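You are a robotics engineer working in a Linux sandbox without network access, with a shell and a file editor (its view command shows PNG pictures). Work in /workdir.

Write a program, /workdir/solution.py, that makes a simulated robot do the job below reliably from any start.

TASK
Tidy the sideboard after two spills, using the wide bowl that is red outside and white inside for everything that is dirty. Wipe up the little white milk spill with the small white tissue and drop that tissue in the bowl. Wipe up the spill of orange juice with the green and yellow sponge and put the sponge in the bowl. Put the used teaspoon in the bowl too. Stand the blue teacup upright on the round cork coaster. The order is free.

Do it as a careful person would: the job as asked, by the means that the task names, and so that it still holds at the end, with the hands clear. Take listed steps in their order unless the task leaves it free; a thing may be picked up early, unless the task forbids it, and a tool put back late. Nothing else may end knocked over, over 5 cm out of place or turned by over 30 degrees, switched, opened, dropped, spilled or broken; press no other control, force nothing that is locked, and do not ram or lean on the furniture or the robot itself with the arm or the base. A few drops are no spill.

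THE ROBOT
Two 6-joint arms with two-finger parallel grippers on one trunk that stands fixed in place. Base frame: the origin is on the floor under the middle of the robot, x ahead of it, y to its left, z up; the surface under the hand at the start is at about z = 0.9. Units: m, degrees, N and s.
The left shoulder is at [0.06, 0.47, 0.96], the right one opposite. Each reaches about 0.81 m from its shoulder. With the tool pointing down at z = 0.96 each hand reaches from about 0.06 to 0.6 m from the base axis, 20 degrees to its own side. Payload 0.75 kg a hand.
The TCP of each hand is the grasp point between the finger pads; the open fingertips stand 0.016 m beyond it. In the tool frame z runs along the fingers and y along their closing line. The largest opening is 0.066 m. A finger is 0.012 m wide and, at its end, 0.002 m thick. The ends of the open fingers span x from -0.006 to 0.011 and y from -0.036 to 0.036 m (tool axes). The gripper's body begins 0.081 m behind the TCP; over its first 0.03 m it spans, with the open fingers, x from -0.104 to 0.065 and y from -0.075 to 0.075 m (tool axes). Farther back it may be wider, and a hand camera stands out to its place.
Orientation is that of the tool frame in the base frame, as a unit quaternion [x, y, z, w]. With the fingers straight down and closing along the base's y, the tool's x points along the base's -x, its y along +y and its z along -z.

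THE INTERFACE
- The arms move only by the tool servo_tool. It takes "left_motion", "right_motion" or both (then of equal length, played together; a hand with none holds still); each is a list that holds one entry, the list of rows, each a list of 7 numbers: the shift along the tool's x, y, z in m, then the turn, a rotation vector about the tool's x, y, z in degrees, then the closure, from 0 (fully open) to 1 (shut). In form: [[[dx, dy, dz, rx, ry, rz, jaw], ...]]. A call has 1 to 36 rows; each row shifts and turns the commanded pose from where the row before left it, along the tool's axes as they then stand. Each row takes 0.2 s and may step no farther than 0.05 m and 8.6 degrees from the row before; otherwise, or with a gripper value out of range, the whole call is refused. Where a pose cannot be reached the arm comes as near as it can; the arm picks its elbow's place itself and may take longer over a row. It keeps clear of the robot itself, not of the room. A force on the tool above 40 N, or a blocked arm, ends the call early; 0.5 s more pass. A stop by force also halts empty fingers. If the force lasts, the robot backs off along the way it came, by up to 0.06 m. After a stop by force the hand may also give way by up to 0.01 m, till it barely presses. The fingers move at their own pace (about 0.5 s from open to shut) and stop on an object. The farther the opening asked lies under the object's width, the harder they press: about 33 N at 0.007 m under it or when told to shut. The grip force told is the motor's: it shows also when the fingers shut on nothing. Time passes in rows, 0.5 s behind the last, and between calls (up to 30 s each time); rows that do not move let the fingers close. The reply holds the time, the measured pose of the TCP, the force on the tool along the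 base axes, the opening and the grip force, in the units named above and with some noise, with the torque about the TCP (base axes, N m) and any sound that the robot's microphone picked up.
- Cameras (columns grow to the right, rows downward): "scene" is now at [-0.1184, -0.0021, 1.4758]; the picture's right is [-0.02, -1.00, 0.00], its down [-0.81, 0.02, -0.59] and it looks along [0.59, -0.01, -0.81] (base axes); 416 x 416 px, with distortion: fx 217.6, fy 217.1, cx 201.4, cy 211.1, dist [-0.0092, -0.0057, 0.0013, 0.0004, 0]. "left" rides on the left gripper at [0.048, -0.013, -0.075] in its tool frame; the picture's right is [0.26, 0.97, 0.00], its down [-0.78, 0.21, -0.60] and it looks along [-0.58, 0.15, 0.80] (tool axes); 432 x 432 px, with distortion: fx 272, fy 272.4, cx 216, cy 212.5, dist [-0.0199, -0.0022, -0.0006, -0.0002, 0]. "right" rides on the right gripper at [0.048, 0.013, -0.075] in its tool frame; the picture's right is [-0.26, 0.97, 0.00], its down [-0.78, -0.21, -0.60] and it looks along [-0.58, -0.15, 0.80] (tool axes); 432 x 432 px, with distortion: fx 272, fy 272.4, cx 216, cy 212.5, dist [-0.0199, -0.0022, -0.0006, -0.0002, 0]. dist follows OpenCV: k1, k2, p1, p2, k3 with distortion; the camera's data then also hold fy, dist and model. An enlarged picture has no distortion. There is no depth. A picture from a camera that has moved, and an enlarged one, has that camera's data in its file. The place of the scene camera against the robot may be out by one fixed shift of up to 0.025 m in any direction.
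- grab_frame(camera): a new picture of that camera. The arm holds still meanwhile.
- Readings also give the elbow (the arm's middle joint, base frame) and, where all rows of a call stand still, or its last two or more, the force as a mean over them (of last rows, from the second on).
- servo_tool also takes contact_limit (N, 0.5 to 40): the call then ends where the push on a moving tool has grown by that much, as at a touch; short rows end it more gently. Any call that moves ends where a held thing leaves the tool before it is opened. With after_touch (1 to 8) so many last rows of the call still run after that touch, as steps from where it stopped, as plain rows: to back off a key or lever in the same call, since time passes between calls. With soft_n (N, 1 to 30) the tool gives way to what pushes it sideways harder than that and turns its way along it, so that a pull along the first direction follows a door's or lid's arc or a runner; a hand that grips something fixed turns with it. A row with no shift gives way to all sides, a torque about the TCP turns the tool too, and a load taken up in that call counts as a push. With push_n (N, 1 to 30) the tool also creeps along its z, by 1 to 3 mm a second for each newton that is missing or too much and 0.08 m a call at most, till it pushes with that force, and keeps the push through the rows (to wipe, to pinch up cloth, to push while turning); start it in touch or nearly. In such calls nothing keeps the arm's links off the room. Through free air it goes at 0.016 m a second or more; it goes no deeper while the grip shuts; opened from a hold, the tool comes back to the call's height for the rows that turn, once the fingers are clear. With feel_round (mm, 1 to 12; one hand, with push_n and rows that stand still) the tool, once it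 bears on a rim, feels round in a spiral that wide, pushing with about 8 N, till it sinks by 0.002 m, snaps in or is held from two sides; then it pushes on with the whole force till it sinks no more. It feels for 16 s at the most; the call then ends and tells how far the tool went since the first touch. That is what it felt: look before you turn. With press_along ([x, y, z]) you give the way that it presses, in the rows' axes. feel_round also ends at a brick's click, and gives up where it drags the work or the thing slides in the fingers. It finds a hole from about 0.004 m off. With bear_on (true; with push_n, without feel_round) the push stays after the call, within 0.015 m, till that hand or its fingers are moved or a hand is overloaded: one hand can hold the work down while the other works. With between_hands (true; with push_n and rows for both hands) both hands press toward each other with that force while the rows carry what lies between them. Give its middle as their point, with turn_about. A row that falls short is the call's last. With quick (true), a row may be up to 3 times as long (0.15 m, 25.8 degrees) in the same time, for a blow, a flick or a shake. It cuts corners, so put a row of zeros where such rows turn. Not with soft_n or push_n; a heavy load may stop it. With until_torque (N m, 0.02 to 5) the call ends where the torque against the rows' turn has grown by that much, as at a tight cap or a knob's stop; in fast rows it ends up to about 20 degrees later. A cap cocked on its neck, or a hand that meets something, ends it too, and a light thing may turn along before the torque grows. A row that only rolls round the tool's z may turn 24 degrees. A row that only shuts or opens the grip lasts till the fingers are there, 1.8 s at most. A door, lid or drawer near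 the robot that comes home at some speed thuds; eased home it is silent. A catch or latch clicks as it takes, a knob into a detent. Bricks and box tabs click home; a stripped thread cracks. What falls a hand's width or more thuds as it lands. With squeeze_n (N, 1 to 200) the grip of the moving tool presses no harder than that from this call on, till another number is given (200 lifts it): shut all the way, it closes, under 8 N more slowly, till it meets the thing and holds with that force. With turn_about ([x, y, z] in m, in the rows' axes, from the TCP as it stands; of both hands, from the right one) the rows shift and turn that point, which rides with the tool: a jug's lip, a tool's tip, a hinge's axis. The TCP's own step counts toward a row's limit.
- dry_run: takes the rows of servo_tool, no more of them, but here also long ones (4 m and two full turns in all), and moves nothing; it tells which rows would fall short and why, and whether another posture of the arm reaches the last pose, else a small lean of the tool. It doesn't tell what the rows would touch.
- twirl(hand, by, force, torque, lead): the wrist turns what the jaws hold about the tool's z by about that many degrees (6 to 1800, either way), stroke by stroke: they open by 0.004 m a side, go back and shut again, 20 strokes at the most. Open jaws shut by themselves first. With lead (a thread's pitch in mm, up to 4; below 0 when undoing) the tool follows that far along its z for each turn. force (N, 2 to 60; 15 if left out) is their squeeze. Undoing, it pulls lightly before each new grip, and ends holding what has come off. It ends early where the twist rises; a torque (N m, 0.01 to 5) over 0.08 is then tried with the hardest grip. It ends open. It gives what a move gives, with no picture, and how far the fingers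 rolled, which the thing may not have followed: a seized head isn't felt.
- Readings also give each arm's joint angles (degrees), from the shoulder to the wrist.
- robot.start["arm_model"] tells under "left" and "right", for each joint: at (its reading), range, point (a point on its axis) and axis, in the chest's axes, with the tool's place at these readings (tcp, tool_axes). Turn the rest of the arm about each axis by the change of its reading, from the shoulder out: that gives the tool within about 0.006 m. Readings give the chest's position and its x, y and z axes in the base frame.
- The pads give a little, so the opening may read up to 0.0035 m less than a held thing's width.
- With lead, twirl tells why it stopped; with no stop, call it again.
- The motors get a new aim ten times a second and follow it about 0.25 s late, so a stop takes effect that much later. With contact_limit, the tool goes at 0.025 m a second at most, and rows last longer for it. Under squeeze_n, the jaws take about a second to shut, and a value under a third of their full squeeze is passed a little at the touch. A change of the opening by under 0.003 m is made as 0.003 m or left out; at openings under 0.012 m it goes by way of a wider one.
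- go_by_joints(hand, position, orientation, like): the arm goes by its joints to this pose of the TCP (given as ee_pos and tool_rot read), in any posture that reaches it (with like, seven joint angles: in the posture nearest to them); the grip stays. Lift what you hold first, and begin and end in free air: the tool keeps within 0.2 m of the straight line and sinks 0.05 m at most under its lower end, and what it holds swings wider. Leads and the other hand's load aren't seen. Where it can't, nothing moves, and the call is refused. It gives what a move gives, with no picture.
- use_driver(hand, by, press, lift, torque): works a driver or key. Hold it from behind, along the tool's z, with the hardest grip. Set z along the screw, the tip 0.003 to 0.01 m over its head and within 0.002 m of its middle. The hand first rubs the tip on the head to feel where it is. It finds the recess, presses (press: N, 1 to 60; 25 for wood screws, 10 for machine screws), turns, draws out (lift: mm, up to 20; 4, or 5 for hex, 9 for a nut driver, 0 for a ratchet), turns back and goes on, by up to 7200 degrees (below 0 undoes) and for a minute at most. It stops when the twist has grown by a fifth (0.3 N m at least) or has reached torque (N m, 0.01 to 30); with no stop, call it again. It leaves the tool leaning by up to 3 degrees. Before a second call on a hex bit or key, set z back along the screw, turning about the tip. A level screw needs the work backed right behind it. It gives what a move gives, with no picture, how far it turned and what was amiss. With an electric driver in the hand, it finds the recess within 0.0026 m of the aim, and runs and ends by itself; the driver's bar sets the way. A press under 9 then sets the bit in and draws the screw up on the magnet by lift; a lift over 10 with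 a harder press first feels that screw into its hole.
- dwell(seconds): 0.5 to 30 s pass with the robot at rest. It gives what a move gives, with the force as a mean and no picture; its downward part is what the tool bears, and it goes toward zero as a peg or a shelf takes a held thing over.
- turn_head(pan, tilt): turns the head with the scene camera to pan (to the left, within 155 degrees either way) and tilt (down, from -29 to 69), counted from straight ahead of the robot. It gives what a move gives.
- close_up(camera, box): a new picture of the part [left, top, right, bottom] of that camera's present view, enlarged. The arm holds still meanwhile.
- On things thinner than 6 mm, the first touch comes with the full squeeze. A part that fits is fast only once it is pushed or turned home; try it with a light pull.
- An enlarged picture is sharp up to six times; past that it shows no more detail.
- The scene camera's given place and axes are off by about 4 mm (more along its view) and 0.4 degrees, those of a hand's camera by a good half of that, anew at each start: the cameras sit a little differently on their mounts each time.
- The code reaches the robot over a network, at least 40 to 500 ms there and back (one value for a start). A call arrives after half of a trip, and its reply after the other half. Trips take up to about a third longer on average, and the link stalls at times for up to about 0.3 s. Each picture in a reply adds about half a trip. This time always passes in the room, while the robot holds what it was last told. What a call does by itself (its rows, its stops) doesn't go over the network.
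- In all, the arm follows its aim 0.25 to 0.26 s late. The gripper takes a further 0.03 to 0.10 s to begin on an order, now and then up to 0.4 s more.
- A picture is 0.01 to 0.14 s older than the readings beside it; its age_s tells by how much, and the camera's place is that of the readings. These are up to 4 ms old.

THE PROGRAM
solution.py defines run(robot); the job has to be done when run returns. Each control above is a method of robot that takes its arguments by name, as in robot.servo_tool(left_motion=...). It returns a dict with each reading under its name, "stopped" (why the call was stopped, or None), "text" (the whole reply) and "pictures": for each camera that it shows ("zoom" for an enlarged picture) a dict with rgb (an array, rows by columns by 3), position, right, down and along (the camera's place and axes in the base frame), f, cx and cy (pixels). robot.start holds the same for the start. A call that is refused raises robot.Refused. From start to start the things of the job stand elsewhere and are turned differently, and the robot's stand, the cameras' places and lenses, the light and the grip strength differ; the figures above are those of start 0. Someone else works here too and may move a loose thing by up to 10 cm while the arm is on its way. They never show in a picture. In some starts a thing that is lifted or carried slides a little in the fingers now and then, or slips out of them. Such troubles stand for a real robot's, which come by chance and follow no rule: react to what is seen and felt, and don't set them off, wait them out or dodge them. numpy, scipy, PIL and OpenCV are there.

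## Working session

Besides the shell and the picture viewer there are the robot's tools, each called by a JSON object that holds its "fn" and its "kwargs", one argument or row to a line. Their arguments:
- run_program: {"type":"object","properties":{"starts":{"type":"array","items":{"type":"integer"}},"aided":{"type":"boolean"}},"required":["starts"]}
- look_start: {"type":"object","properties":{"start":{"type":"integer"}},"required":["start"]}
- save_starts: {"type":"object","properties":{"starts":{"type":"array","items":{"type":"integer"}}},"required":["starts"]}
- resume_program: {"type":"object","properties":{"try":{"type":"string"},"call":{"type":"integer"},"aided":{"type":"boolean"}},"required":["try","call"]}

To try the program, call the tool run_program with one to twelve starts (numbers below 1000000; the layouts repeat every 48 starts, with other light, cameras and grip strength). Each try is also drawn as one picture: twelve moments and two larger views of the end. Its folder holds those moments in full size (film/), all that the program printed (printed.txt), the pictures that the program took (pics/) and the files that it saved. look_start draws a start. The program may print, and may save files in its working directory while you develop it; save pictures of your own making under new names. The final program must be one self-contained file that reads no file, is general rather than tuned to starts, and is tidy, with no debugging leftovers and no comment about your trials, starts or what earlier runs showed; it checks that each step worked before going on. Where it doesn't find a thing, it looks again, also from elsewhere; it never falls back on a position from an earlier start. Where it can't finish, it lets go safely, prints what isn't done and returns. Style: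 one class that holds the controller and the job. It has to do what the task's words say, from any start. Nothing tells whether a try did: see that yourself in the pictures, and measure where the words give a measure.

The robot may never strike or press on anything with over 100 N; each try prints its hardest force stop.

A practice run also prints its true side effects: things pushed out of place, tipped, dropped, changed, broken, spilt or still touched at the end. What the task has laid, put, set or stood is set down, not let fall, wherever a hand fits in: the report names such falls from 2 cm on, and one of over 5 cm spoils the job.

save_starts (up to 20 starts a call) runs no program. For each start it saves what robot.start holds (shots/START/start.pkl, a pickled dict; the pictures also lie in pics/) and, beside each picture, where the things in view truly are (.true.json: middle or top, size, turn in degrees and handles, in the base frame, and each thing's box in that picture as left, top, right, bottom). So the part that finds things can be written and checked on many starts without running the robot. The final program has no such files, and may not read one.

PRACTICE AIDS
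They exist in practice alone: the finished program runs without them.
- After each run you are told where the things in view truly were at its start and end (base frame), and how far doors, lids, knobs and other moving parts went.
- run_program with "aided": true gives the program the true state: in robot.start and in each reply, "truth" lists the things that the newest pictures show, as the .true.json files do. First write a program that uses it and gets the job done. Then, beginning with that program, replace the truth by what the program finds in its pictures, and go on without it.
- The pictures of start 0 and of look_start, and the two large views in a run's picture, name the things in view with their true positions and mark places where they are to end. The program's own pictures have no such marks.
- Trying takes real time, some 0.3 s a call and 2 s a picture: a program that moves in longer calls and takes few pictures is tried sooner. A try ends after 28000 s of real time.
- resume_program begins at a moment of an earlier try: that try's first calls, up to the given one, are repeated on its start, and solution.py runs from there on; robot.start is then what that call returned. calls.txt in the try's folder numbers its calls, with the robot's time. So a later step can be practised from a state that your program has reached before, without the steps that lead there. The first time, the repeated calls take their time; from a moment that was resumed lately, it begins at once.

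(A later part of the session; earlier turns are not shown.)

```bash
cd /workdir; cat src/e_look.py
```

```text
    # ------------------------------------------------------------------ looking

    def aim_head(self, pan):
        """Turns the head to that many degrees and maps the room from there."""
        self.call("turn_head", pan=float(pan), tilt=45)
        self.call("dwell", seconds=1)
        self.wide = self.view_of(self.call("grab_frame", camera="scene")["pictures"]["scene"], "scene")
        self.map_room(self.wide)

    def scene_view(self):
        """Three enlarged pictures of the head camera, joined to one strip across the sideboard."""
        step = self.wide.rgb.shape[1] // 3
        top = int(self.project(self.wide, [self.front + 0.25, 0, TABLE + 0.02])[0, 1] - step / 2)
        boxes = [[left, top, left + step + 2, top + step + 2] for left in (0, 2 * step, step)]
        tiles = [self.call("close_up", camera="scene", box=box)["pictures"]["zoom"] for box in boxes]
        height, width = tiles[-1]["rgb"].shape[:2]
        strip = dict(tiles[-1], cx=tiles[-1]["cx"] + width, rgb=np.zeros((height, 3 * width, 3), np.uint8))
        for tile in tiles:
            scale = strip["f"] / tile["f"]
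            warp = np.float32([[scale, 0, strip["cx"] - scale * tile["cx"]],
                               [0, scale, strip["cy"] - scale * tile["cy"]]])
            cv2.warpAffine(tile["rgb"], warp, (3 * width, height), strip["rgb"], borderMode=cv2.BORDER_TRANSPARENT)
        return self.view_of(strip, "scene")

    def hand_view(self, side):
        self.call("dwell", seconds=0.5)
        return self.view_of(self.call("grab_frame", camera=side)["pictures"][side], side)

    def survey(self):
        """Looks with the head camera and notes where the things with a known outline are."""
        self.scene = self.scene_view()
        self.note_shapes(self.scene)

    def overview(self):
        """Takes the empty hands out of the way and notes where everything is."""
        for side in SHOULDER:
            if not self.load[side]:
                self.rest(side)
        self.survey()
        self.note_flat(self.scene)

    def note_shapes(self, view, names=tuple(SHAPES)):
        """Notes which of these things a view shows, and keeps the outlines that help to calibrate."""
        for name in names:
            self.seen.discard(name)
            if any(load and load.name == name for load in self.load.values()):
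                continue
            sighting = self.sight(view, name)
            if not sighting and name == "sponge" and name in self.handled:
                sighting = self.sight(view, name, "yellow")
            moved = self.apart(sighting.spot, self.things.get(name, NOWHERE)) if sighting else None
            if not sighting or sighting.cover < 0.5 and FARTHEST_MOVE < moved < np.inf:
                continue
            self.seen.add(name)
            if name == "cup" and self.on_coaster(sighting.spot):
                eye = self.camera_pose(view)[0]
                sighting.spot[:2] += (eye[:2] - sighting.spot[:2]) * BULK["coaster"][1] / (eye[2] - SHAPES[name][1])
            poorer = sighting.cover < min(0.6, self.covers.get(name, 0) - 0.1)
            if poorer and moved < (0.03 if name == "coaster" else 0.01):
                continue
            self.things[name], self.covers[name] = sighting.spot, sighting.cover
            if name == "cup" and (moved > 0.015 or len(self.handles) != 1):
                self.note_handle(view)
            if view.camera == "scene" and name not in self.handled and (moved > 0.003 or name not in self.marks):
                sighting.mark = self.marks[name] = "%s %d" % (name, len(self.sightings))
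                self.sightings.append(sighting)

    def on_coaster(self, place, within=0.045):
        return self.apart(place, self.things.get("coaster", NOWHERE)) < within

    def note_handle(self, view):
        """Where the handle doesn't show, it is before or behind the cup."""
        handle = self.find_handle(view)
        behind = np.arctan2(*(self.things["cup"][:2] - self.camera_pose(view)[0][:2])[::-1])
        self.handles = [behind, behind + np.pi] if handle is None else [handle]

    def flat_things(self, view):
        """The tissue, the spills and the spoon, as far as the view shows them on the sideboard."""
        shown = self.open_table(view)
        bright = self.patches(view, "white", shown)
        whites = [patch for patch in bright if patch.crisp > 0.55]
        glare = [patch for patch in bright if patch.radius > 0.009 and view.camera != "scene"]
        crumpled = [p for p in self.patches(view, "pale", shown) if p.crisp > 0.7] if "tissue" in self.handled else []
        tissue = next((p for p in whites + crumpled if p.radius > 0.012 and p.area > 0.001 and p.mottle > 0.02), None)
        found = {"tissue": tissue}
        for name, patches in (("milk", whites), ("juice", self.patches(view, "orange", shown))):
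            found[name] = next((p for p in patches if p is not tissue and p.radius > 0.009
                                and p.mottle < 0.045 and p.whole > 0.5), None)
        for patch in filter(None, [*found.values(), *glare]):
            shown &= patch.distance > 0.004
        unsought = view.camera != "scene" or "spoon" in self.binned
        return dict(found, spoon=self.find_spoon(view, shown, SPOON_SURE if unsought else SPOON_LIKELY))

    def note_flat(self, view, names=("tissue", "spoon", "milk", "juice")):
        found = self.flat_things(view)
        for name in names:
            thing = found[name]
            self.seen.discard(name)
            if thing and name in BULK:
                self.things[name] = np.r_[thing.middle, thing.yaw if name == "spoon" else 0]
                self.seen.add(name)
            elif thing and (name not in self.spills or thing.area > self.spills[name].area):
                self.spills[name] = thing

    def in_place(self, name, view):
        """Whether a close view agrees that the thing is where it was noted, as far as it shows that place."""
        spot = self.things[name]
        if name == "spoon":
            near = np.array(list(product(np.arange(-6, 7), repeat=3))) * [0.002, 0.002, 1.3 * DEG]
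            edges, shown = self.spoon_edges(view, spot + near)
            return edges.max() > 0.31 or shown.mean() < 0.4
        points = self.outline(name, -0.011) if name in SHAPES else self.circle(spot, 0.025, TABLE)
        pixels = self.project(view, points).T[::-1]
        colours = view.masks["sponge" if name == "sponge" else "grey"]
        shown = ndimage.map_coordinates(~view.hidden & (view.rgb.max(2) > 0), pixels, order=0)
        return shown.sum() < 8 or ndimage.map_coordinates(colours, pixels, order=0)[shown].mean() > 0.7

    def compare(self, side):
        """Adds what a hand camera shows of the things just surveyed to the calibration."""
        view = self.hand_view(side)
        for name in sorted(self.seen & set(self.marks) - self.handled):
            sighting = self.sight(view, name)
            if sighting and self.apart(sighting.spot, self.things[name]) < 0.06:
                sighting.mark = self.marks[name]
                self.sightings.append(sighting)
        self.calibrate()
        self.note_shapes(self.scene)
        return view

    def look_at(self, side, place, heading, distance):
        """Goes to the easiest pose near that heading from which the hand camera sees the place, if any."""
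        target = np.r_[place[:2], TABLE + 0.03]
        angles = self.leaning_out(side, target, heading + np.arange(-30, 31, 15) * DEG, np.arange(0, 46, 9) * DEG)
        poses = np.concatenate([self.placing([0.048 - 0.5 * far, 0, 0.86 * far - 0.075], target, angles)
                                for far in (distance, distance - 0.04)])
        cost = (self.strain(side, poses, SPAN, margin=0.05) + 10 * np.abs(poses[:, 3] - heading)
                + 400 * np.maximum(TABLE + 0.16 - poses[:, 2], 0))
        if cost.min() < TOO_TIGHT:
            self.use(side, SPAN)
            self.travel(side, poses[cost.argmin()])
        return cost.min() < TOO_TIGHT

    def prepare(self):
        """Clears the view, finds the things and calibrates both arms."""
        for side in SHOULDER:
            self.jaw[side] = 0.0
            now = self.pose(side)
            inward = np.r_[SHOULDER[side][:2] + 0.22 * self.toward(self.bearing(side, now))[:2], 1.17, now[3:]]
            with suppress(RuntimeError):
                self.sweep(side, self.path(side, [now, inward, REST[side]], 12), 0.04)
        for pan in (0, 20, -20):
            self.aim_head(pan)
            bowl = self.sight(self.scene_view(), "bowl")
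            if bowl:
                self.aim_head(np.arctan2(bowl.spot[1], 0.6) / DEG)
                break
        self.overview()
        for side in SHOULDER:
            self.align(side)
        self.map_room(self.wide)
        self.spills.clear()

    def align(self, side):
        """Shows the hand camera the nearest known things from several sides."""
        names = sorted(self.marks, key=lambda name: self.apart(self.things[name], SHOULDER[side]))
        for name, swing, distance in zip(names[:2] * 2, (0, 25, -45, -25), (0.3, 0.38, 0.36, 0.3)):
            heading = self.bearing(side, self.things[name]) - swing * DEG * np.sign(SHOULDER[side][1])
            if self.look_at(side, self.things[name], heading, distance):
                self.survey()
                self.compare(side)

    def locate(self, *names):
        """Looks with the hand cameras for those things or spills that the head camera doesn't show."""
        places = [(self.back - 0.13, y) for y in (0.0, 0.15, -0.15, 0.3, -0.3)]
        places += [(self.front + 0.12, y) for y in (0.3, -0.3)]
        for name, place in product(names, [*places, None]):
            if name in (self.things if name in ("bowl", "coaster") else self.seen | set(self.spills)):
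                continue
            if place is None:
                raise RuntimeError("the %s was not found" % name)
            side = "left" if place[1] >= 0 else "right"
            if self.look_at(side, place, self.bearing(side, place), 0.34):
                (self.note_shapes if name in SHAPES else self.note_flat)(self.hand_view(side), [name])

    def use(self, side, opening):
        """Gets the other arm out of the way, and has these jaws open so wide with their next move."""
        self.rest("right" if side == "left" else "left")
        self.jaw[side] = 1 - opening / SPAN
```

```bash
cd /workdir; sed -n 1,290p src/f_job.py
```

```text
    # ------------------------------------------------------------------ taking and putting

    def grasp_strain(self, side, poses, opening, ignore, load=None, margin=0.02):
        """The strain at each pose and on the way down to it, with a small price on leaning."""
        return (np.maximum(self.strain(side, poses, opening, load, ignore, margin),
                           self.strain(side, self.shifted(poses, 0.045 * UP), opening, load, ignore, margin))
                + 4 * (poses[:, 4:] ** 2).sum(1))

    def hover(self, side, pose, height):
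        """A place over the pose, drawn back toward the shoulder as far as the reach needs."""
        back = -self.toward(self.bearing(side, pose))
        ways = np.array([self.shifted(pose, height * UP + k * back) for k in (0, 0.02, 0.04, 0.07)])
        return ways[(self.strain(side, ways, SPAN / 2, self.load[side]) + np.arange(4)).argmin()]

    @staticmethod
    def easiest(name, options):
        """Of the ways to handle a thing, the one whose stages strain least."""
        best = min(options, key=lambda option: sum(option.costs) + max(option.costs))
        if max(best.costs) > TOO_TIGHT:
            raise RuntimeError("the %s is out of reach" % name)
        return best

    def reach_for(self, name, plan):
        """Goes just over a thing by the grasp that plan gives, and plans anew if the thing has moved."""
        before = NOWHERE
        for _ in range(4):
            self.locate(name)
            grasp = self.easiest(name, plan())
            self.use(grasp.side, SPAN)
            self.travel(grasp.side, self.hover(grasp.side, grasp.pose, 0.11))
            self.survey()
            self.note_shapes(self.compare(grasp.side), {name} & set(SHAPES))
            grasp = self.easiest(name, plan())
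            self.handled.add(name)
            self.use(grasp.side, grasp.opening)
            self.travel(grasp.side, self.shifted(grasp.pose, 0.05 * UP), (name,))
            if self.in_place(name, self.hand_view(grasp.side)) or self.apart(self.things[name], before) < 0.01:
                return grasp
            before = self.things[name]
            self.lift(grasp.side, 0.06)
            self.overview()
        raise RuntimeError("the %s doesn't stay in place" % name)

    def load_of(self, name, pose, balls):
        """A thing taken at this pose; the balls cover it, in the base frame."""
        balls = np.array(balls, float)
        balls[:, :3] = self.frame(pose).inv().apply(balls[:, :3] - pose[:3])
        return SimpleNamespace(name=name, balls=balls, pose=pose)

    def check_hold(self, side, name):
        if self.state[side + "_opening"] <= (SPONGE_OPENING if name == "sponge" else HELD_OPENING):
            raise RuntimeError("the jaws have no firm hold of the %s" % name)

    def take(self, side, name, squeeze, balls):
        """Shuts the jaws on a thing and lifts it."""
        self.grip(side, 1.0, squeeze_n=squeeze)
        self.grip(side, 1.0)
        self.check_hold(side, name)
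        self.load[side] = self.load_of(name, self.pose(side), balls)
        self.binned.discard(name)
        del self.things[name]
        self.lift(side, 0.05)

    def unload(self, side):
        """Notes that the hand is empty, and whether its load has gone into the bowl."""
        load, self.load[side] = self.load[side], None
        if load and self.apart(self.pose(side), self.things.get("bowl", NOWHERE)) < 0.075:
            self.binned.add(load.name)

    def let_go(self, side, opening, away=None, rise=0.09):
        """Opens the jaws, draws them away by a shift in the tool frame and leaves upward."""
        self.unload(side)
        self.grip(side, 1 - opening / SPAN, squeeze_n=200)
        if away is not None:
            self.lead[side][2] = 0.008
            self.line(side, self.shifted(self.pose(side), self.frame(self.pose(side)).apply(away)), 0.008)
        self.lift(side, rise)

    def bowl_moved(self, side):
        """Looks at the bowl again, and tells how far it is from where it was."""
        before = self.things["bowl"]
        self.survey()
        if "bowl" not in self.seen:
            self.note_shapes(self.hand_view(side), ["bowl"])
        return self.apart(self.things["bowl"], before)

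    def into_bowl(self, side, plan, height, release):
        """Releases the load in the bowl at the pose that plan gives, until the hand is empty.

        The release may tell that it sees the load still cling; the shut jaws feel for it.
        """
        load = self.load[side]
        self.check_hold(side, load.name)
        for _ in range(7):
            pose, cost = plan()
            if cost > TOO_TIGHT:
                raise RuntimeError("the bowl is out of reach")
            self.travel(side, self.hover(side, pose, height))
            if self.bowl_moved(side) > 0.008:
                continue
            self.line(side, self.shifted(pose, 0.5 * height * UP))
            self.descend(side, pose)
            if self.bowl_moved(side) > 0.02:
                self.lift(side, height)
                continue
            clings = release()
            self.grip(side, 1.0)
            if not (clings or self.holds(side)):
                self.binned.add(load.name)
                return
            self.load[side] = load if self.holds(side) else None
            self.binned.discard(load.name)
        raise RuntimeError("the %s couldn't be left in the bowl" % load.name)

    # ------------------------------------------------------------------ the spoon

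    def spoon_into_bowl(self, side, end, lean):
        """The best pose to lay the spoon head down in the bowl; end is 1 with its head forward."""
        headings, rolls, slopes = self.grid(range(0, 360, 15), range(-45, 46, 15), (28, 20, 10, 0))
        back = end * (SPOON_GRIP + 0.06 * np.sin(slopes))[:, None] * self.toward(headings)
        heights = TABLE + 0.082 - 0.015 * slopes / slopes.max()
        poses = np.c_[self.things["bowl"][:2] - back[:, :2], heights, headings, rolls, lean - end * slopes]
        cost = self.grasp_strain(side, poses, 0.02, ()) + 25 * (slopes.max() - slopes) + 15 * rolls ** 2
        return poses[cost.argmin()], cost.min()

    def spoon_grasps(self):
        """The jaws take the handle where it widens; if they stand askew, they turn it straight as they shut.

        A rolled hand aims a little beyond the handle and nearer the neck, which stands higher.
        """
        x, y, yaw = self.things["spoon"]
        skews, rolls = self.grid(range(-36, 37, 9), range(-42, 43, 6))
        tips = ([x, y, TABLE] - np.outer(SPOON_GRIP - 0.016 * np.abs(rolls), self.toward(yaw))
                + np.outer(0.022 * np.abs(np.sin(rolls)), UP))
        for side, end, lean in product(SHOULDER, (1, -1), np.arange(-20, 51, 10) * DEG):
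            angles = np.c_[yaw + (end < 0) * np.pi + skews, rolls, np.full_like(skews, lean)]
            beyond = 0.01 * rolls[:, None] * self.toward(angles[:, 0] + np.pi / 2)
            poses = self.placing([0.0025, 0, FINGERTIP], tips + beyond + 0.008 * abs(np.sin(lean)) * UP, angles)
            cost = self.grasp_strain(side, poses, 0.05, ("spoon",)) + 25 * skews ** 2 + 12 * np.abs(rolls)
            best = cost.argmin()
            yield SimpleNamespace(side=side, end=end, opening=0.042 + 0.02 * abs(skews[best]), pose=poses[best],
                                  costs=[cost[best], self.spoon_into_bowl(side, end, lean)[1]])

    def clear_spoon(self):
        """Takes the spoon by its handle, with the fingertips on the top, and lays it in the bowl."""
        self.locate("bowl")
        grasp = self.reach_for("spoon", self.spoon_grasps)
        side, along = grasp.side, self.toward(grasp.pose[3])
        self.touch(side, grasp.pose)
        low = self.pose(side)
        if grasp.pose[4]:
            for opening in np.linspace(grasp.opening, 0.012, 4)[1:]:
                self.jaw[side] = 1 - opening / SPAN
                rise = (grasp.opening - opening) / 2 * abs(np.sin(grasp.pose[4]))
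                self.follow(side, [self.shifted(low, -(0.012 + rise) * UP)])
        middle = np.r_[low[:2], TABLE + 0.008] + grasp.end * SPOON_GRIP * along
        self.take(side, "spoon", 200, [[*middle + k * along, 0.014] for k in (-0.06, -0.03, 0.03, 0.06)])
        self.into_bowl(side, lambda: self.spoon_into_bowl(side, grasp.end, grasp.pose[5]), 0.11,
                       lambda: self.let_go(side, 0.022, (0, 0, -0.025)))

    # ------------------------------------------------------------------ wiping

    def lanes(self, points, heading, pitch, run_out):
        """The corners of a zigzag over the points, with its strokes along the heading."""
        axes = np.array([self.toward(heading)[:2], self.toward(heading + np.pi / 2)[:2]])
        low, high = (points @ axes.T).min(0), (points @ axes.T).max(0)
        count = int((high[1] - low[1]) / pitch) + 1
        offsets = (low[1] + high[1]) / 2 + pitch * (np.arange(count) - (count - 1) / 2)
        ends = [low[0] - run_out, high[0] + run_out]
        return np.array([[end, offset] for k, offset in enumerate(offsets) for end in ends[::(-1) ** k]]) @ axes

    def strokes(self, side, points, pad, angles, load, ignore, pitch, run_out):
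        """The easiest zigzag of the pad, a point of the tool, over the points; and its strain."""
        best = None
        for heading in self.bearing(side, points.mean(0)) + np.array([90, 0, 45, 135]) * DEG:
            corners = self.lanes(points, heading, pitch, run_out)
            poses = np.array([self.placing(pad, np.r_[corner, TABLE], angles) for corner in corners])
            cost = self.grasp_strain(side, poses.reshape(-1, 6), 0.005, ignore, load).reshape(len(corners), -1).max(0)
            cost += 40 * angles[:, 1] ** 2
            if best is None or cost.min() < best[1] - 2:
                best = poses[:, cost.argmin()], cost.min()
        return best

    def residue(self, name):
        """The places near a spill where the head camera still sees its colour."""
        spill, view = self.spills[name], self.scene
        rgb = cv2.GaussianBlur(self.chart(view, view.rgb, TABLE), (0, 0), 0.8)
        ground = cv2.medianBlur(np.uint8(np.clip(rgb, 0, 255)), 81).astype(np.float32)
        tint = spill.colour - ground
        share = ((rgb - ground) * tint).sum(2) / ((tint ** 2).sum(2) + 1)
        off = np.linalg.norm(rgb - ground - share[..., None] * tint, axis=2) / (np.linalg.norm(tint, axis=2) + 1)
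        points = self.places((share > 0.5) & (off < 0.25) & self.open_table(view) & ~spill.glare)
        return points[np.linalg.norm(points - spill.middle, axis=1) < 0.08]

    def wipe(self, side, name, plan, touch):
        """Wipes a spill with what the hand holds, harder each round, until none of it is left.

        With touch the strokes keep to the height where the hand felt the top; else to the planned one.
        """
        points = self.spills[name].points
        for depth, specks in ((0.002, 0), (0.005, 1e-5), (0.008, 2e-5), (0.008, 2e-5)):
            poses, cost = plan(points)
            if cost > TOO_TIGHT:
                raise RuntimeError("the %s is out of reach" % name)
            self.travel(side, self.shifted(poses[0], 0.05 * UP))
            self.descend(side, poses[0], feel=0.012 * touch)
            poses[:, 2] = (self.pose(side)[2] if touch else poses[0, 2] + 0.002) - depth
            try:
                for pose in [*poses[1:], *poses[-2::-1]]:
                    self.line(side, pose, 0.01)
                    self.settle(side, pose, (0, 0, 1 - touch), 1)
            except RuntimeError:
                if not self.load[side]:
                    raise
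            self.lift(side, 0.06)
            self.step_aside(side, self.spills[name].middle)
            self.survey()
            points = self.residue(name)
            if len(points) * CELL ** 2 <= specks:
                self.wiped.add(name)
                return
        raise RuntimeError("some %s is left" % name)

    def step_aside(self, side, place):
        """Moves the hand low and not far, to where the head camera sees the place."""
        now = self.pose(side)
        poses = np.array([self.shifted(now, far * self.toward(way) + rise * UP) for far, way, rise
                          in product((0.13, 0.17), np.arange(0, 360, 20) * DEG, (0, 0.04, 0.09))])
        centres, radii = self.balls(side, poses, 0.01, self.load[side])
        sight = self.camera_pose(self.scene)[0] - np.r_[place, TABLE]
        aside = np.linalg.norm(np.cross(centres - np.r_[place, TABLE], sight / np.linalg.norm(sight)), axis=2)
        cost = (self.strain(side, poses, 0.01, self.load[side], margin=0.03) + 60 * (poses[:, 2] - now[2])
                + 1000 * np.maximum(0.085 - (aside - radii).min(1), 0)
                + 600 * np.maximum(self.front + 0.09 - poses[:, 0], 0))
        self.travel(side, poses[cost.argmin()])

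    # ------------------------------------------------------------------ the tissue and the milk

    def tissue_strokes(self, side, points):
        middle = points.mean(0)
        headings = self.bearing(side, middle) + np.arange(-105, 106, 15) * DEG
        angles = self.leaning_out(side, middle, headings, np.arange(0, 56, 5) * DEG)
        return self.strokes(side, points, [0, 0, FINGERTIP + 0.002], angles, None, ("tissue",), 0.016, 0.02)

    def tissue_into_bowl(self, side, tried=()):
        """The best pose to drop the tissue, with the jaws level and turned away from the poses tried."""
        bowl = np.r_[self.things["bowl"][:2], TABLE + 0.075]
        bearing = self.bearing(side, bowl)
        angles = self.leaning_out(side, bowl, bearing + np.arange(0, 360, 20) * DEG, np.arange(0, 61, 5) * DEG)
        offsets = [rise * UP - back * self.toward(bearing)
                   for rise, back in product((0, 0.015, 0.03, 0.045), (0, 0.012, 0.024))]
        poses = np.concatenate([self.placing([0, 0, FINGERTIP + 0.01], bowl + offset, angles) for offset in offsets])
        cost = self.grasp_strain(side, poses, SPAN, (), margin=0.035) + np.abs(self.wrap(poses[:, 3] - bearing))
        cost += np.repeat(np.linalg.norm(np.multiply(offsets, [200, 200, 80]), axis=1), len(angles))
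        cost += 10 * poses[:, 4] ** 2
        best = (cost + sum(10 * np.maximum(np.cos(poses[:, 3] - pose[3]), 0) for pose in tried)).argmin()
        return poses[best], cost[best]

    def tissue_grasps(self):
        angles = self.grid(range(0, 360, 15), [0], range(0, 46, 5)).T
        poses = self.placing([0, 0, FINGERTIP], np.r_[self.things["tissue"][:2], TABLE], angles)
        poses[:, 2] += 0.007 * np.sin(poses[:, 5])
        for side in SHOULDER:
            cost = (self.grasp_strain(side, poses, 0.05, ("tissue",))
                    + np.abs(self.wrap(poses[:, 3] - self.bearing(side, poses))))
            costs = [cost.min(), self.tissue_into_bowl(side)[1]]
            if "milk" not in self.wiped:
                costs.append(self.tissue_strokes(side, self.spills["milk"].points)[1])
            yield SimpleNamespace(side=side, opening=0.05, pose=poses[cost.argmin()], costs=costs)

    def drop_tissue(self, side, tried):
        """Claps the jaws to shed the tissue, and tells whether the hand camera sees it cling to a fingertip."""
        tried.append(self.pose(side))
        self.unload(side)
        self.grip(side, 0.0, squeeze_n=200)
        self.clap(side)
        before = self.hand_view(side)
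        self.lift(side, 0.09)
        return self.clinging(before, self.hand_view(side)) > CLING_PIXELS

    def clear_milk(self):
        """Pinches up the tissue, wipes the milk with it and drops it in the bowl."""
        self.locate("bowl", "milk")
        grasp = self.reach_for("tissue", self.tissue_grasps)
        side = grasp.side
        self.touch(side, grasp.pose)
        self.line(side, self.shifted(self.pose(side), -0.012 * UP))
        self.take(side, "tissue", 200, [[*self.things["tissue"][:2], TABLE - 0.01, 0.04]])
        if "milk" not in self.wiped:
```

```bash
cd /workdir; sed -n 290,530p src/f_job.py
```

```text
        if "milk" not in self.wiped:
            self.wipe(side, "milk", lambda points: self.tissue_strokes(side, points), touch=True)
        tried = []
        self.into_bowl(side, lambda: self.tissue_into_bowl(side, tried), 0.1, lambda: self.drop_tissue(side, tried))

    # ------------------------------------------------------------------ the sponge and the juice

    def sponge_balls(self):
        return [[*self.things["sponge"][:2], TABLE + 0.016, 0.045]]

    def sponge_strokes(self, side, points, load, end):
        """The sponge dips at its free end, so that it meets the top before the fingers do."""
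        angles = self.grid(range(0, 360, 15), [0], [load.pose[5] / DEG - 15 * end]).T
        pad = load.balls[0, :3] + self.frame(load.pose).inv().apply(-0.0125 * UP)
        return self.strokes(side, points, pad, angles, load, ("sponge",), 0.035, 0.015)

    def sponge_into_bowl(self, side, load, end):
        headings, rolls, dips = self.grid(range(0, 360, 15), range(-45, 46, 15), range(-30, 46, 15))
        angles = np.c_[headings, rolls, load.pose[5] - end * dips]
        poses = self.placing(load.balls[0, :3], np.r_[self.things["bowl"][:2], TABLE + 0.064], angles)
        poses = np.concatenate([self.shifted(poses, rise * UP) for rise in (0, 0.008, 0.016)])
        clear = self.shifted(poses, self.frame(poses).apply(SPONGE_SLIDE * [end, 1, 1]))
        cost = (self.grasp_strain(side, poses, SPAN, ()) + 0.25 * self.strain(side, clear, SPAN)
                + np.tile(20 * ((dips - 15 * DEG) ** 2 + rolls ** 2), 3) + np.repeat([0, 4, 12], len(dips)))
        return poses[cost.argmin()], cost.min()

    def corner_grasp(self, side, end, lean, long, short):
        """The sponge is as wide as the jaws, so they slide over a corner and pinch that.

        They do so not quite open, which leaves them room to let go of it again.
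        """
        x, y, yaw = self.things["sponge"]
        long, short = long * self.toward(yaw), short * self.toward(yaw + np.pi / 2)
        out = (long + short) / np.sqrt(2)
        corner = np.array([x, y, TABLE + 0.007 + 0.007 * np.sin(lean)]) + 0.048 * long + 0.0325 * short
        pose = np.r_[corner - 0.003 * out + FINGERTIP * np.cos(lean) * UP,
                     np.arctan2(out[1], out[0]) + (end > 0) * np.pi, 0, lean]
        inside = self.shifted(pose, -0.029 * out)
        wet = min((np.linalg.norm(spill.points - pose[:2], axis=1).min()
                   for name, spill in self.spills.items() if name not in self.wiped), default=1)
        cost = (self.grasp_strain(side, np.array([pose, inside]), SPAN, ("sponge",)).max() + 20 * lean + 2 * (end < 0)
                + 150 * max(0.05 - wet, 0) + 300 * max(self.front + 0.04 - pose[0], 0))
        return SimpleNamespace(side=side, end=end, opening=0.059, pose=pose, inside=inside, costs=[cost])

    def sponge_grasps(self):
        for side, end, lean in product(SHOULDER, (1, -1), np.arange(0, 41, 10) * DEG):
            corners = (self.corner_grasp(side, end, lean, *corner) for corner in product((1, -1), repeat=2))
            grasp = min(corners, key=lambda option: option.costs)
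            if grasp.costs[0] < TOO_TIGHT:
                load = self.load_of("sponge", grasp.inside, self.sponge_balls())
                grasp.costs.append(self.sponge_into_bowl(side, load, end)[1])
                if "juice" not in self.wiped:
                    grasp.costs.append(self.sponge_strokes(side, self.spills["juice"].points, load, end)[1])
            yield grasp

    def sponge_hooked(self, side):
        """Whether the hand camera sees the sponge move with a finger as the open jaws close a little."""
        first = self.hand_view(side)
        self.grip(side, 0.4)
        second = self.hand_view(side)
        shown = ~first.hidden & ~second.hidden
        before, after = (view.masks["sponge"] & shown for view in (first, second))
        return ndimage.binary_opening(before ^ after, iterations=3).sum() > CLING_PIXELS + 0.1 * before.sum()

    def lay_sponge(self, side, end):
        """Slides the jaws off the sponge, sheds it from a finger low in the bowl, and tells if it still clings."""
        low = self.shifted(self.pose(side), 0.03 * UP)
        self.let_go(side, SPAN, SPONGE_SLIDE * [end, 1, 1], 0.02)
        for _ in range(4):
            hooked = self.sponge_hooked(side)
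            if not hooked:
                break
            self.descend(side, low)
            self.clap(side)
            self.lift(side, 0.025)
        self.lift(side, 0.07)
        return hooked

    def clear_juice(self):
        """Takes the sponge by a corner, wipes the juice with it and lays it in the bowl."""
        self.locate("bowl", "juice")
        grasp = self.reach_for("sponge", self.sponge_grasps)
        side = grasp.side
        self.touch(side, self.shifted(grasp.pose, -0.007 * UP))
        self.line(side, self.shifted(grasp.pose, 0.035 * UP))
        self.descend(side, grasp.pose)
        self.line(side, grasp.inside, 0.006)
        self.settle(side, grasp.inside)
        self.take(side, "sponge", 200, self.sponge_balls())
        load = self.load[side]
        if "juice" not in self.wiped:
            self.wipe(side, "juice", lambda points: self.sponge_strokes(side, points, load, grasp.end), touch=False)
        self.into_bowl(side, lambda: self.sponge_into_bowl(side, load, grasp.end), 0.09,
                       lambda: self.lay_sponge(side, grasp.end))

    # ------------------------------------------------------------------ the cup

    def rim_poses(self, grip, place, ignore, load=None):
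        """Poses that pinch the rim of a cup at this place, all round it, and the strain of each.

        A grip is the arm, the side of the tool that the cup is on (1 is left), and the lean.
        """
        side, hand, lean = grip
        points = place + 0.05 * UP - hand * 0.04 * self.toward(COMPASS + np.pi / 2)
        poses = np.c_[points, COMPASS, np.tile([hand * 8 * DEG, lean], (len(COMPASS), 1))]
        turned = np.abs(self.wrap(COMPASS - self.bearing(side, place)))
        return poses, self.grasp_strain(side, poses, 0.04, ignore, load) + 10 * lean ** 2 + turned

    def cup_balls(self, place, turn=0.0):
        handles = [[*place + 0.045 * UP + 0.057 * self.toward(handle + turn), 0.014] for handle in self.handles]
        return np.array([[*place + 0.035 * UP, 0.04], *handles])

    def cup_crowding(self, place, turn):
        """The strain of the cup's handle coming near something at this place, turned by so much."""
        balls = self.cup_balls(place, turn)
        gaps = np.array(list(self.gaps(balls[:, :3], balls[:, 3], ("cup", "handle", "coaster"))))
        return (np.maximum(0.015 - gaps[:, 1:], 0) / 0.003).max(initial=0) ** 2

    def cup_place(self):
        return np.r_[self.things["cup"][:2], TABLE + 0.006 * self.on_coaster(self.things["cup"])]

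    def cup_grasps(self):
        """The grasps that bring the cup to the coaster, or to a free spot for the other arm."""
        grips = list(product(SHOULDER, (1, -1), np.arange(0, 51, 10) * DEG))
        coaster, away = np.r_[self.things["coaster"][:2], TABLE + 0.006], ("cup", "handle", "coaster")
        picks = {grip: self.rim_poses(grip, self.cup_place(), ("cup", "coaster")) for grip in grips}
        puts = {grip: self.rim_poses(grip, coaster, away)[1] for grip in grips}
        crowding = circulant([self.cup_crowding(coaster, turn) for turn in COMPASS])

        def way(grip, onward, relay=None, rest=()):
            poses, costs = picks[grip]
            best = (costs + onward).argmin()
            return SimpleNamespace(side=grip[0], grip=grip, opening=0.04, pose=poses[best], relay=relay,
                                   costs=[costs[best], onward[best], *rest])

        ways = [way(grip, (crowding + puts[grip][:, None]).min(0)) for grip in grips]
        firsts = [grip for grip in grips if picks[grip][1].min() < TOO_TIGHT]
        seconds = [grip for grip in grips if puts[grip].min() < TOO_TIGHT]
        if seconds and min(sum(direct.costs) for direct in ways) > self.relay_price:
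            for x, y in product(np.arange(self.front + 0.09, self.back - 0.09, 0.04), np.arange(-0.2, 0.21, 0.04)):
                spot = np.array([x, y, TABLE])
                if min(gap.min() for gap in self.gaps(spot + [[0, 0, 0.01], [0, 0, 0.055]], 0.045, away[:2])) > 0.02:
                    there = {grip: self.rim_poses(grip, spot, away)[1].min() for grip in set(firsts + seconds)}
                    rest = min(([there[grip], puts[grip].min(), self.relay_price] for grip in seconds), key=sum)
                    ways += [way(grip, np.full(len(COMPASS), there[grip]), spot, rest) for grip in firsts]
        return ways

    def onward_strain(self, place, turn):
        """The strain of bringing the cup on to the coaster once it stands at this place, turned by so much."""
        later = copy(self)
        later.things, later.handles = dict(self.things, cup=place), [handle + turn for handle in self.handles]
        later.relay_price = np.inf
        return min(sum(way.costs) for way in later.cup_grasps())

    def cup_put(self, grasp, place):
        """The best pose to set the cup down; at a stop on its way, so that the other arm gets past its handle."""
        poses, cost = self.rim_poses(grasp.grip, place, ("coaster",))
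        turns = COMPASS - grasp.pose[3]
        cost += [self.cup_crowding(place, turn) for turn in turns]
        if cost.min() > 1.5 * TOO_TIGHT:
            raise RuntimeError("the coaster is out of reach")
        if grasp.relay is None:
            return poses[cost.argmin()]
        self.relay_price *= 2
        return poses[min(cost.argsort()[:14], key=lambda k: cost[k] + self.onward_strain(place, turns[k]))]

    def move_cup(self):
        """Takes the cup by its rim and stands it on the coaster, or on the way to it."""
        self.locate("coaster")
        grasp = self.reach_for("cup", self.cup_grasps)
        side = grasp.side
        self.descend(side, grasp.pose)
        self.take(side, "cup", 25, self.cup_balls(self.cup_place()))
        for _ in range(4):
            place = np.r_[self.things["coaster"][:2], TABLE + 0.006] if grasp.relay is None else grasp.relay
            pose = self.cup_put(grasp, place)
            self.travel(side, self.shifted(pose, 0.04 * UP), ("coaster",))
            self.survey()
            if grasp.relay is not None or self.on_coaster(place, 0.008):
                break
            self.step_aside(side, self.things["coaster"][:2])
            self.survey()
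        self.descend(side, pose, feel=0.02)
        self.things["cup"], self.handles = place * [1, 1, 0], []
        self.let_go(side, 0.04)

    # ------------------------------------------------------------------ the job

    def finished(self, name):
        """Whether the last overview shows this thing's part of the job as done."""
        if name == "cup":
            return name in self.seen and self.on_coaster(self.things[name], 0.015)
        if name == "sponge":
            if "juice" not in self.wiped:
                return False
            points = self.places(self.chart(self.scene, self.scene.masks["sponge"], SHAPES["bowl"][1]) > 0.5)
            return (np.linalg.norm(points - self.things["bowl"][:2], axis=1) < 0.086).sum() * CELL ** 2 > 0.002
        return name in self.binned and name not in self.seen and (name == "spoon" or "milk" in self.wiped)

    def recover(self):
        """Sets down what a hand still holds, where it was taken if it gets there, and lifts the hands clear."""
        for side in SHOULDER:
            load = self.load[side]
            if load:
                with suppress(RuntimeError):
                    self.lift(side, 0.04)
                    self.travel(side, self.shifted(load.pose, 0.05 * UP), ("coaster",))
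            if self.load[side]:
                self.descend(side, self.shifted(self.pose(side), (load.pose[2] - self.pose(side)[2]) * UP), feel=0.01)
            if self.pose(side)[2] < TABLE + 0.13:
                self.let_go(side, max(SPAN * (1 - self.jaw[side]), 0.04))

    def attempt(self, name, step):
        """Tries a step, gets out of any trouble that it runs into, and looks at what came of it."""
        self.troubles[name] = "it didn't end as it should"
        for actions in ([step, self.recover, self.recover], [self.overview, self.recover]):
            for action in actions:
                try:
                    action()
                    break
                except (RuntimeError, self.robot.Refused) as trouble:
                    self.troubles[name] = trouble

    def run(self):
        """Does each part of the job until it is seen to be done, and prints what isn't."""
        steps = {"spoon": self.clear_spoon, "tissue": self.clear_milk, "sponge": self.clear_juice, "cup": self.move_cup}
        self.attempt("survey", self.prepare)
        for _, name, _ in product(range(3), steps, range(3)):
            if not self.finished(name):
                self.attempt(name, steps[name])
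        for name in {"milk", "juice"} - self.wiped:
            print("Not done: the %s is not wiped up." % name)
        for name in steps:
            if not self.finished(name):
                print("Not done: the %s is not in its place, as %s." % (name, self.troubles.get(name, "it was moved")))


def run(robot):
    SideboardJob(robot).run()
```

```bash
cd /workdir; cat build.sh; echo ----; cat exp/resume.py; echo ----; cat exp/dev.py; echo ----; cat exp/inject.py; echo ----; cat tools/tipped.py; ls runs | tail -20
```

```text
#!/bin/sh
cd /workdir; cat src/a_head.py src/b_arm.py src/c_vision.py src/d_things.py src/e_look.py src/f_job.py > clean.py
if [ "$1" = final ]; then cp clean.py solution.py; else cat clean.py exp/dev.py $1 > solution.py; fi
python -m py_compile solution.py && (python -m pyflakes clean.py 2>/dev/null; wc -l clean.py)
----

def restore(job, run_name, n):
    D = pickle.load(open('/workdir/runs/%s/views.pkl' % run_name, 'rb'))
    d = [d for d in D if d['n'] <= n][-1]
    job.errors, job.things, job.whites = dict(d['errors']), dict(d['things']), dict(d['whites'])
    job.wiped, job.binned, job.handles = set(d['wiped']), set(d['binned']), list(d['handles'])
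    job.handled = set('bowl cup coaster sponge spoon tissue'.split())
    w = [d for d in D if d['cam'] == 'scene' and 'dist' in d['pic']][-1]
    job.wide = _view(job, dict(w['pic'], rgb=cv2.imdecode(w['pic']['rgb'], 1)), 'scene'); job.wide.hidden[:] = False; job.wide.hidden[int(job.wide.lens[1, 2]) + 90:] = True
    job.map_room(job.wide)
    return D
def snap(job, cam, tag):
    r = job.call('grab_frame', camera=cam); cv2.imwrite('snap_%s.png' % tag, r['pictures'][cam]['rgb'][..., ::-1])
    say(tag, [(t['name'], t['centre'], t.get('yaw')) for t in r.get('truth', []) if t['name'] in ('small tissue', 'sponge', 'teaspoon', 'teacup', 'noodle bowl')])
def run(robot):
    job = SideboardJob(robot)
    try: experiment(job)
    except BaseException: say(traceback.format_exc()); raise
    finally: pickle.dump(DUMP, open('views.pkl', 'wb'))
----


# ---- development tracing (not part of the final program)
import pickle, time, traceback, functools
np.set_printoptions(suppress=True, linewidth=200, precision=3)
LOG = open('log.txt', 'w'); DUMP = []; CALLS = open('moves.txt', 'w')
def say(*a): print(*a, file=LOG, flush=True)
def _fmt(x):
    if isinstance(x, np.ndarray):
        if x.shape == (6,): return '[%.3f %.3f %.3f h%.0f r%.0f l%.0f]' % (*x[:3], *np.degrees(x[3:]))
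        return str(x) if x.size < 8 else 'arr%s' % (x.shape,)
    if isinstance(x, SimpleNamespace): return '{%s}' % ' '.join('%s=%s' % (k, _fmt(v)) for k, v in vars(x).items() if k not in ('distance', 'glare', 'rgb', 'masks', 'hidden', 'lens', 'axes', 'basis', 'pivot'))
    if isinstance(x, (tuple, list)): return '(%s)' % ', '.join(map(_fmt, x))
    if isinstance(x, float): return '%.3f' % x
    return '' if callable(x) else str(x)
def _trace(name):
    f = getattr(SideboardJob, name)
    @functools.wraps(f)
    def g(self, *a, **k):
        t = time.process_time()
        try: r = f(self, *a, **k)
        except Exception as e:
            if not getattr(e, 'told', 0): say('%6.1f #%d !! %s: %r' % (self.state['time'], self.n, name, e)); e.told = 1
            raise
        side = a[0] if a and isinstance(a[0], str) and a[0] in SHOULDER else None
        tail = ' @%s g%.4f F%s' % (_fmt(self.pose(side)), self.state[side + '_opening'], np.round(self.state[side + '_wrist_force'])) if side and name in MOVES else ''
        if name in ('survey', 'overview'): tail = ' '.join('%s%s' % (n, self.things[n][:3 if n in ('spoon', 'sponge') else 2].round(3)) for n in sorted(self.seen) if n in self.things and (n in SHAPES) == (name == 'survey')) + (' H%s' % np.degrees(self.handles).round() if name == 'survey' else '') + ' ' + ' '.join('%s%s%.0f' % (n, s.middle, s.area * 1e4) for n, s in self.spills.items() if n not in self.wiped and name == 'overview')
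        if name == 'compare': r0 = None; tail = 'scene %s arm %s n%d' % ((self.errors['scene'] * [57, 57, 57, 1e3, 1e3, 1e3]).round(1), np.degrees(self.errors[side][:6]).round(1), len(self.sightings))
        if name == 'touch': tail += ' level %.4f' % self.level[side]
        if name == 'in_place': tail = ' %s' % a[0]
        if name == 'map_room': tail = 'front %.3f jugs %s' % (self.front, self.jugs)
        say('%6.1f #%d %s %s -> %s%s%s' % (self.state['time'], self.n, name, '' if name in ('map_room', 'in_place', 'clinging') else ' '.join(_fmt(x) for x in a), '' if r is None or name == 'compare' else _fmt(r), tail, ' cpu%.1f' % (time.process_time() - t) if time.process_time() - t > 3 else ''))
        return r
    setattr(SideboardJob, name, g)
MOVES = 'touch travel descend take let_go lift step_aside line'.split()
for _n in MOVES + 'survey overview compare map_room in_place clinging sponge_hooked reach_for into_bowl residue clear_spoon clear_milk clear_juice move_cup recover'.split(): _trace(_n)
_call = SideboardJob.call; SideboardJob.n = 0
def _c(self, control, **k):
    r = _call(self, control, **k); self.n += 1
    for s in SHOULDER:
        if s + '_motion' in k: print(self.n, '%.1f' % self.state['time'], s[0], 'rows', len(k[s + '_motion'][0]), _fmt(self.pose(s)), 'lead', (self.lead[s] * [1e3, 1e3, 1e3, 57, 57, 57]).round(0), 'F', np.round(self.state[s + '_wrist_force']), 'g%.4f' % self.state[s + '_opening'], file=CALLS, flush=True)
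    if r.get('stopped'): say('   stop:', r['stopped'], '|', [l for l in r['text'].split('\n') if 'stopped' in l])
    odd = [l for l in r['text'].split('\n') if any(w in l for w in ('sound', 'heard', 'short', 'thud'))]
    if odd: say('   text:', odd)
    return r
SideboardJob.call = _c
_view = SideboardJob.view_of
def _v(self, picture, camera):
    p = dict(picture); p['rgb'] = cv2.imencode('.png', p['rgb'])[1]
    DUMP.append(dict(n=self.n, pic=p, cam=camera, state={k: v for k, v in self.state.items() if k not in ('pictures', 'text', 'arm_model')}, errors=dict(self.errors), things=dict(self.things), wiped=set(self.wiped), binned=set(self.binned), handles=list(self.handles), room=(self.front, self.jugs), load={s: l and l.name for s, l in self.load.items()}, whites=dict(self.whites), level=dict(self.level)))
    return _view(self, picture, camera)
SideboardJob.view_of = _v
def run(robot):
    job = SideboardJob(robot); t = time.process_time()
    try: job.run()
    except BaseException: say(traceback.format_exc()); raise
    finally: pickle.dump(DUMP, open('views.pkl', 'wb')); say('done', [n for n in ('spoon', 'tissue', 'sponge', 'cup') if job.finished(n)], sorted(job.wiped), 'cpu %.0f' % (time.process_time() - t))
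----

# dev only: lose each of these once, half-way along a carry over the open top, to exercise the recovery
LOSE = {'tissue': 2, 'sponge': 3}
_sweep = SideboardJob.sweep
def _s(self, side, poses, pace):
    load = self.load[side]
    if load and pace == 0.025 and load.name in LOSE:
        LOSE[load.name] -= 1
        if LOSE[load.name] == 0:
            poses = np.array(poses); k = len(poses) // 2
            while k > 3 and self.apart(poses[k], self.things['bowl']) < 0.17: k -= 1
            _sweep(self, side, poses[:k], pace)
            say('   INJECT', load.name, _fmt(self.pose(side)))
            self.jaw[side] = 1.0
            self.call('servo_tool', **{side + '_motion': [[[0] * 6 + [j] for j in (0, 0, 0, 0, 0, 0)]]})
            self.call('servo_tool', **{side + '_motion': [[[0, 0, -0.01, 0, 0, 0, 0]] * 3 + [[0] * 6 + [1]] * 5]})
            self.command[side] = self.reading(side)
            poses = poses[k:k + 1].repeat(2, 0)
    return _sweep(self, side, poses, pace)
SideboardJob.sweep = _s
----
import sys,time; sys.path.insert(0,'/workdir/tools')
from off import *
def overlay(job,v,foot,turn,S=2,W=150):
    u=job.project(v,foot+turn.apply([0,0,.031]))[0]; S=2.5 if v.camera!='scene' else 1.6
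    im=cv2.resize(bgr(v.rgb),None,fx=S,fy=S,interpolation=cv2.INTER_CUBIC)
    for h,rr in M.CUP_WALL[[0,3,5]]:
        p=(job.project(v,foot+turn.apply(job.circle([0,0],rr,h)))+.5)*S-.5; cv2.polylines(im,[p.astype(np.int32)],True,(0,255,255),1)
    return cv2.getRectSubPix(im,(2*W,2*W),tuple(map(float,u*S)))
if __name__=='__main__':
  rows=[]
  for r,n in (('050_start990',396),('046_start95',355)):
    D=load(r); job=None; V=[]
    for d in [d for d in D if n<=d['n']<n+27]:
        job=job_of(d,job); V.append(view_of(job,d))
    t=truth([d for d in D if d['n']==n][0])['teacup']; c=np.array(t['centre'])
    def inside(v):
        u=job.project(v,c)[0]; return v.camera=='scene' or ((u>40)&(u<390)).all() and not v.hidden[int(u[1]),int(u[0])]
    V=[v for v in V if inside(v)][:4]; t0=time.process_time()
    for VV in (V[:1],V):
        foot,turn=job.fit_cup(VV,c[:2]+.015); print(r,len(VV),foot+turn.apply([0,0,.031]),np.degrees(turn.as_rotvec()),np.degrees(turn.magnitude()).round(),t['centre'],t['tilt'],'%.1fs'%(time.process_time()-t0))
    rows.append(np.hstack([overlay(job,v,foot,turn) for v in V]+[np.zeros((300,300,3),np.uint8)]*(4-len(V))))
  cv2.imwrite('/tmp/c.png',np.vstack(rows))
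048_start976
048_start978
048_start979
048_start981
048_start982
048_start983
048_start985
048_start987
048_start988
048_start989
048_start992
048_start994
049_start961
049_start964
049_start977
049_start984
050_start961
050_start965
050_start990
050_start998
```

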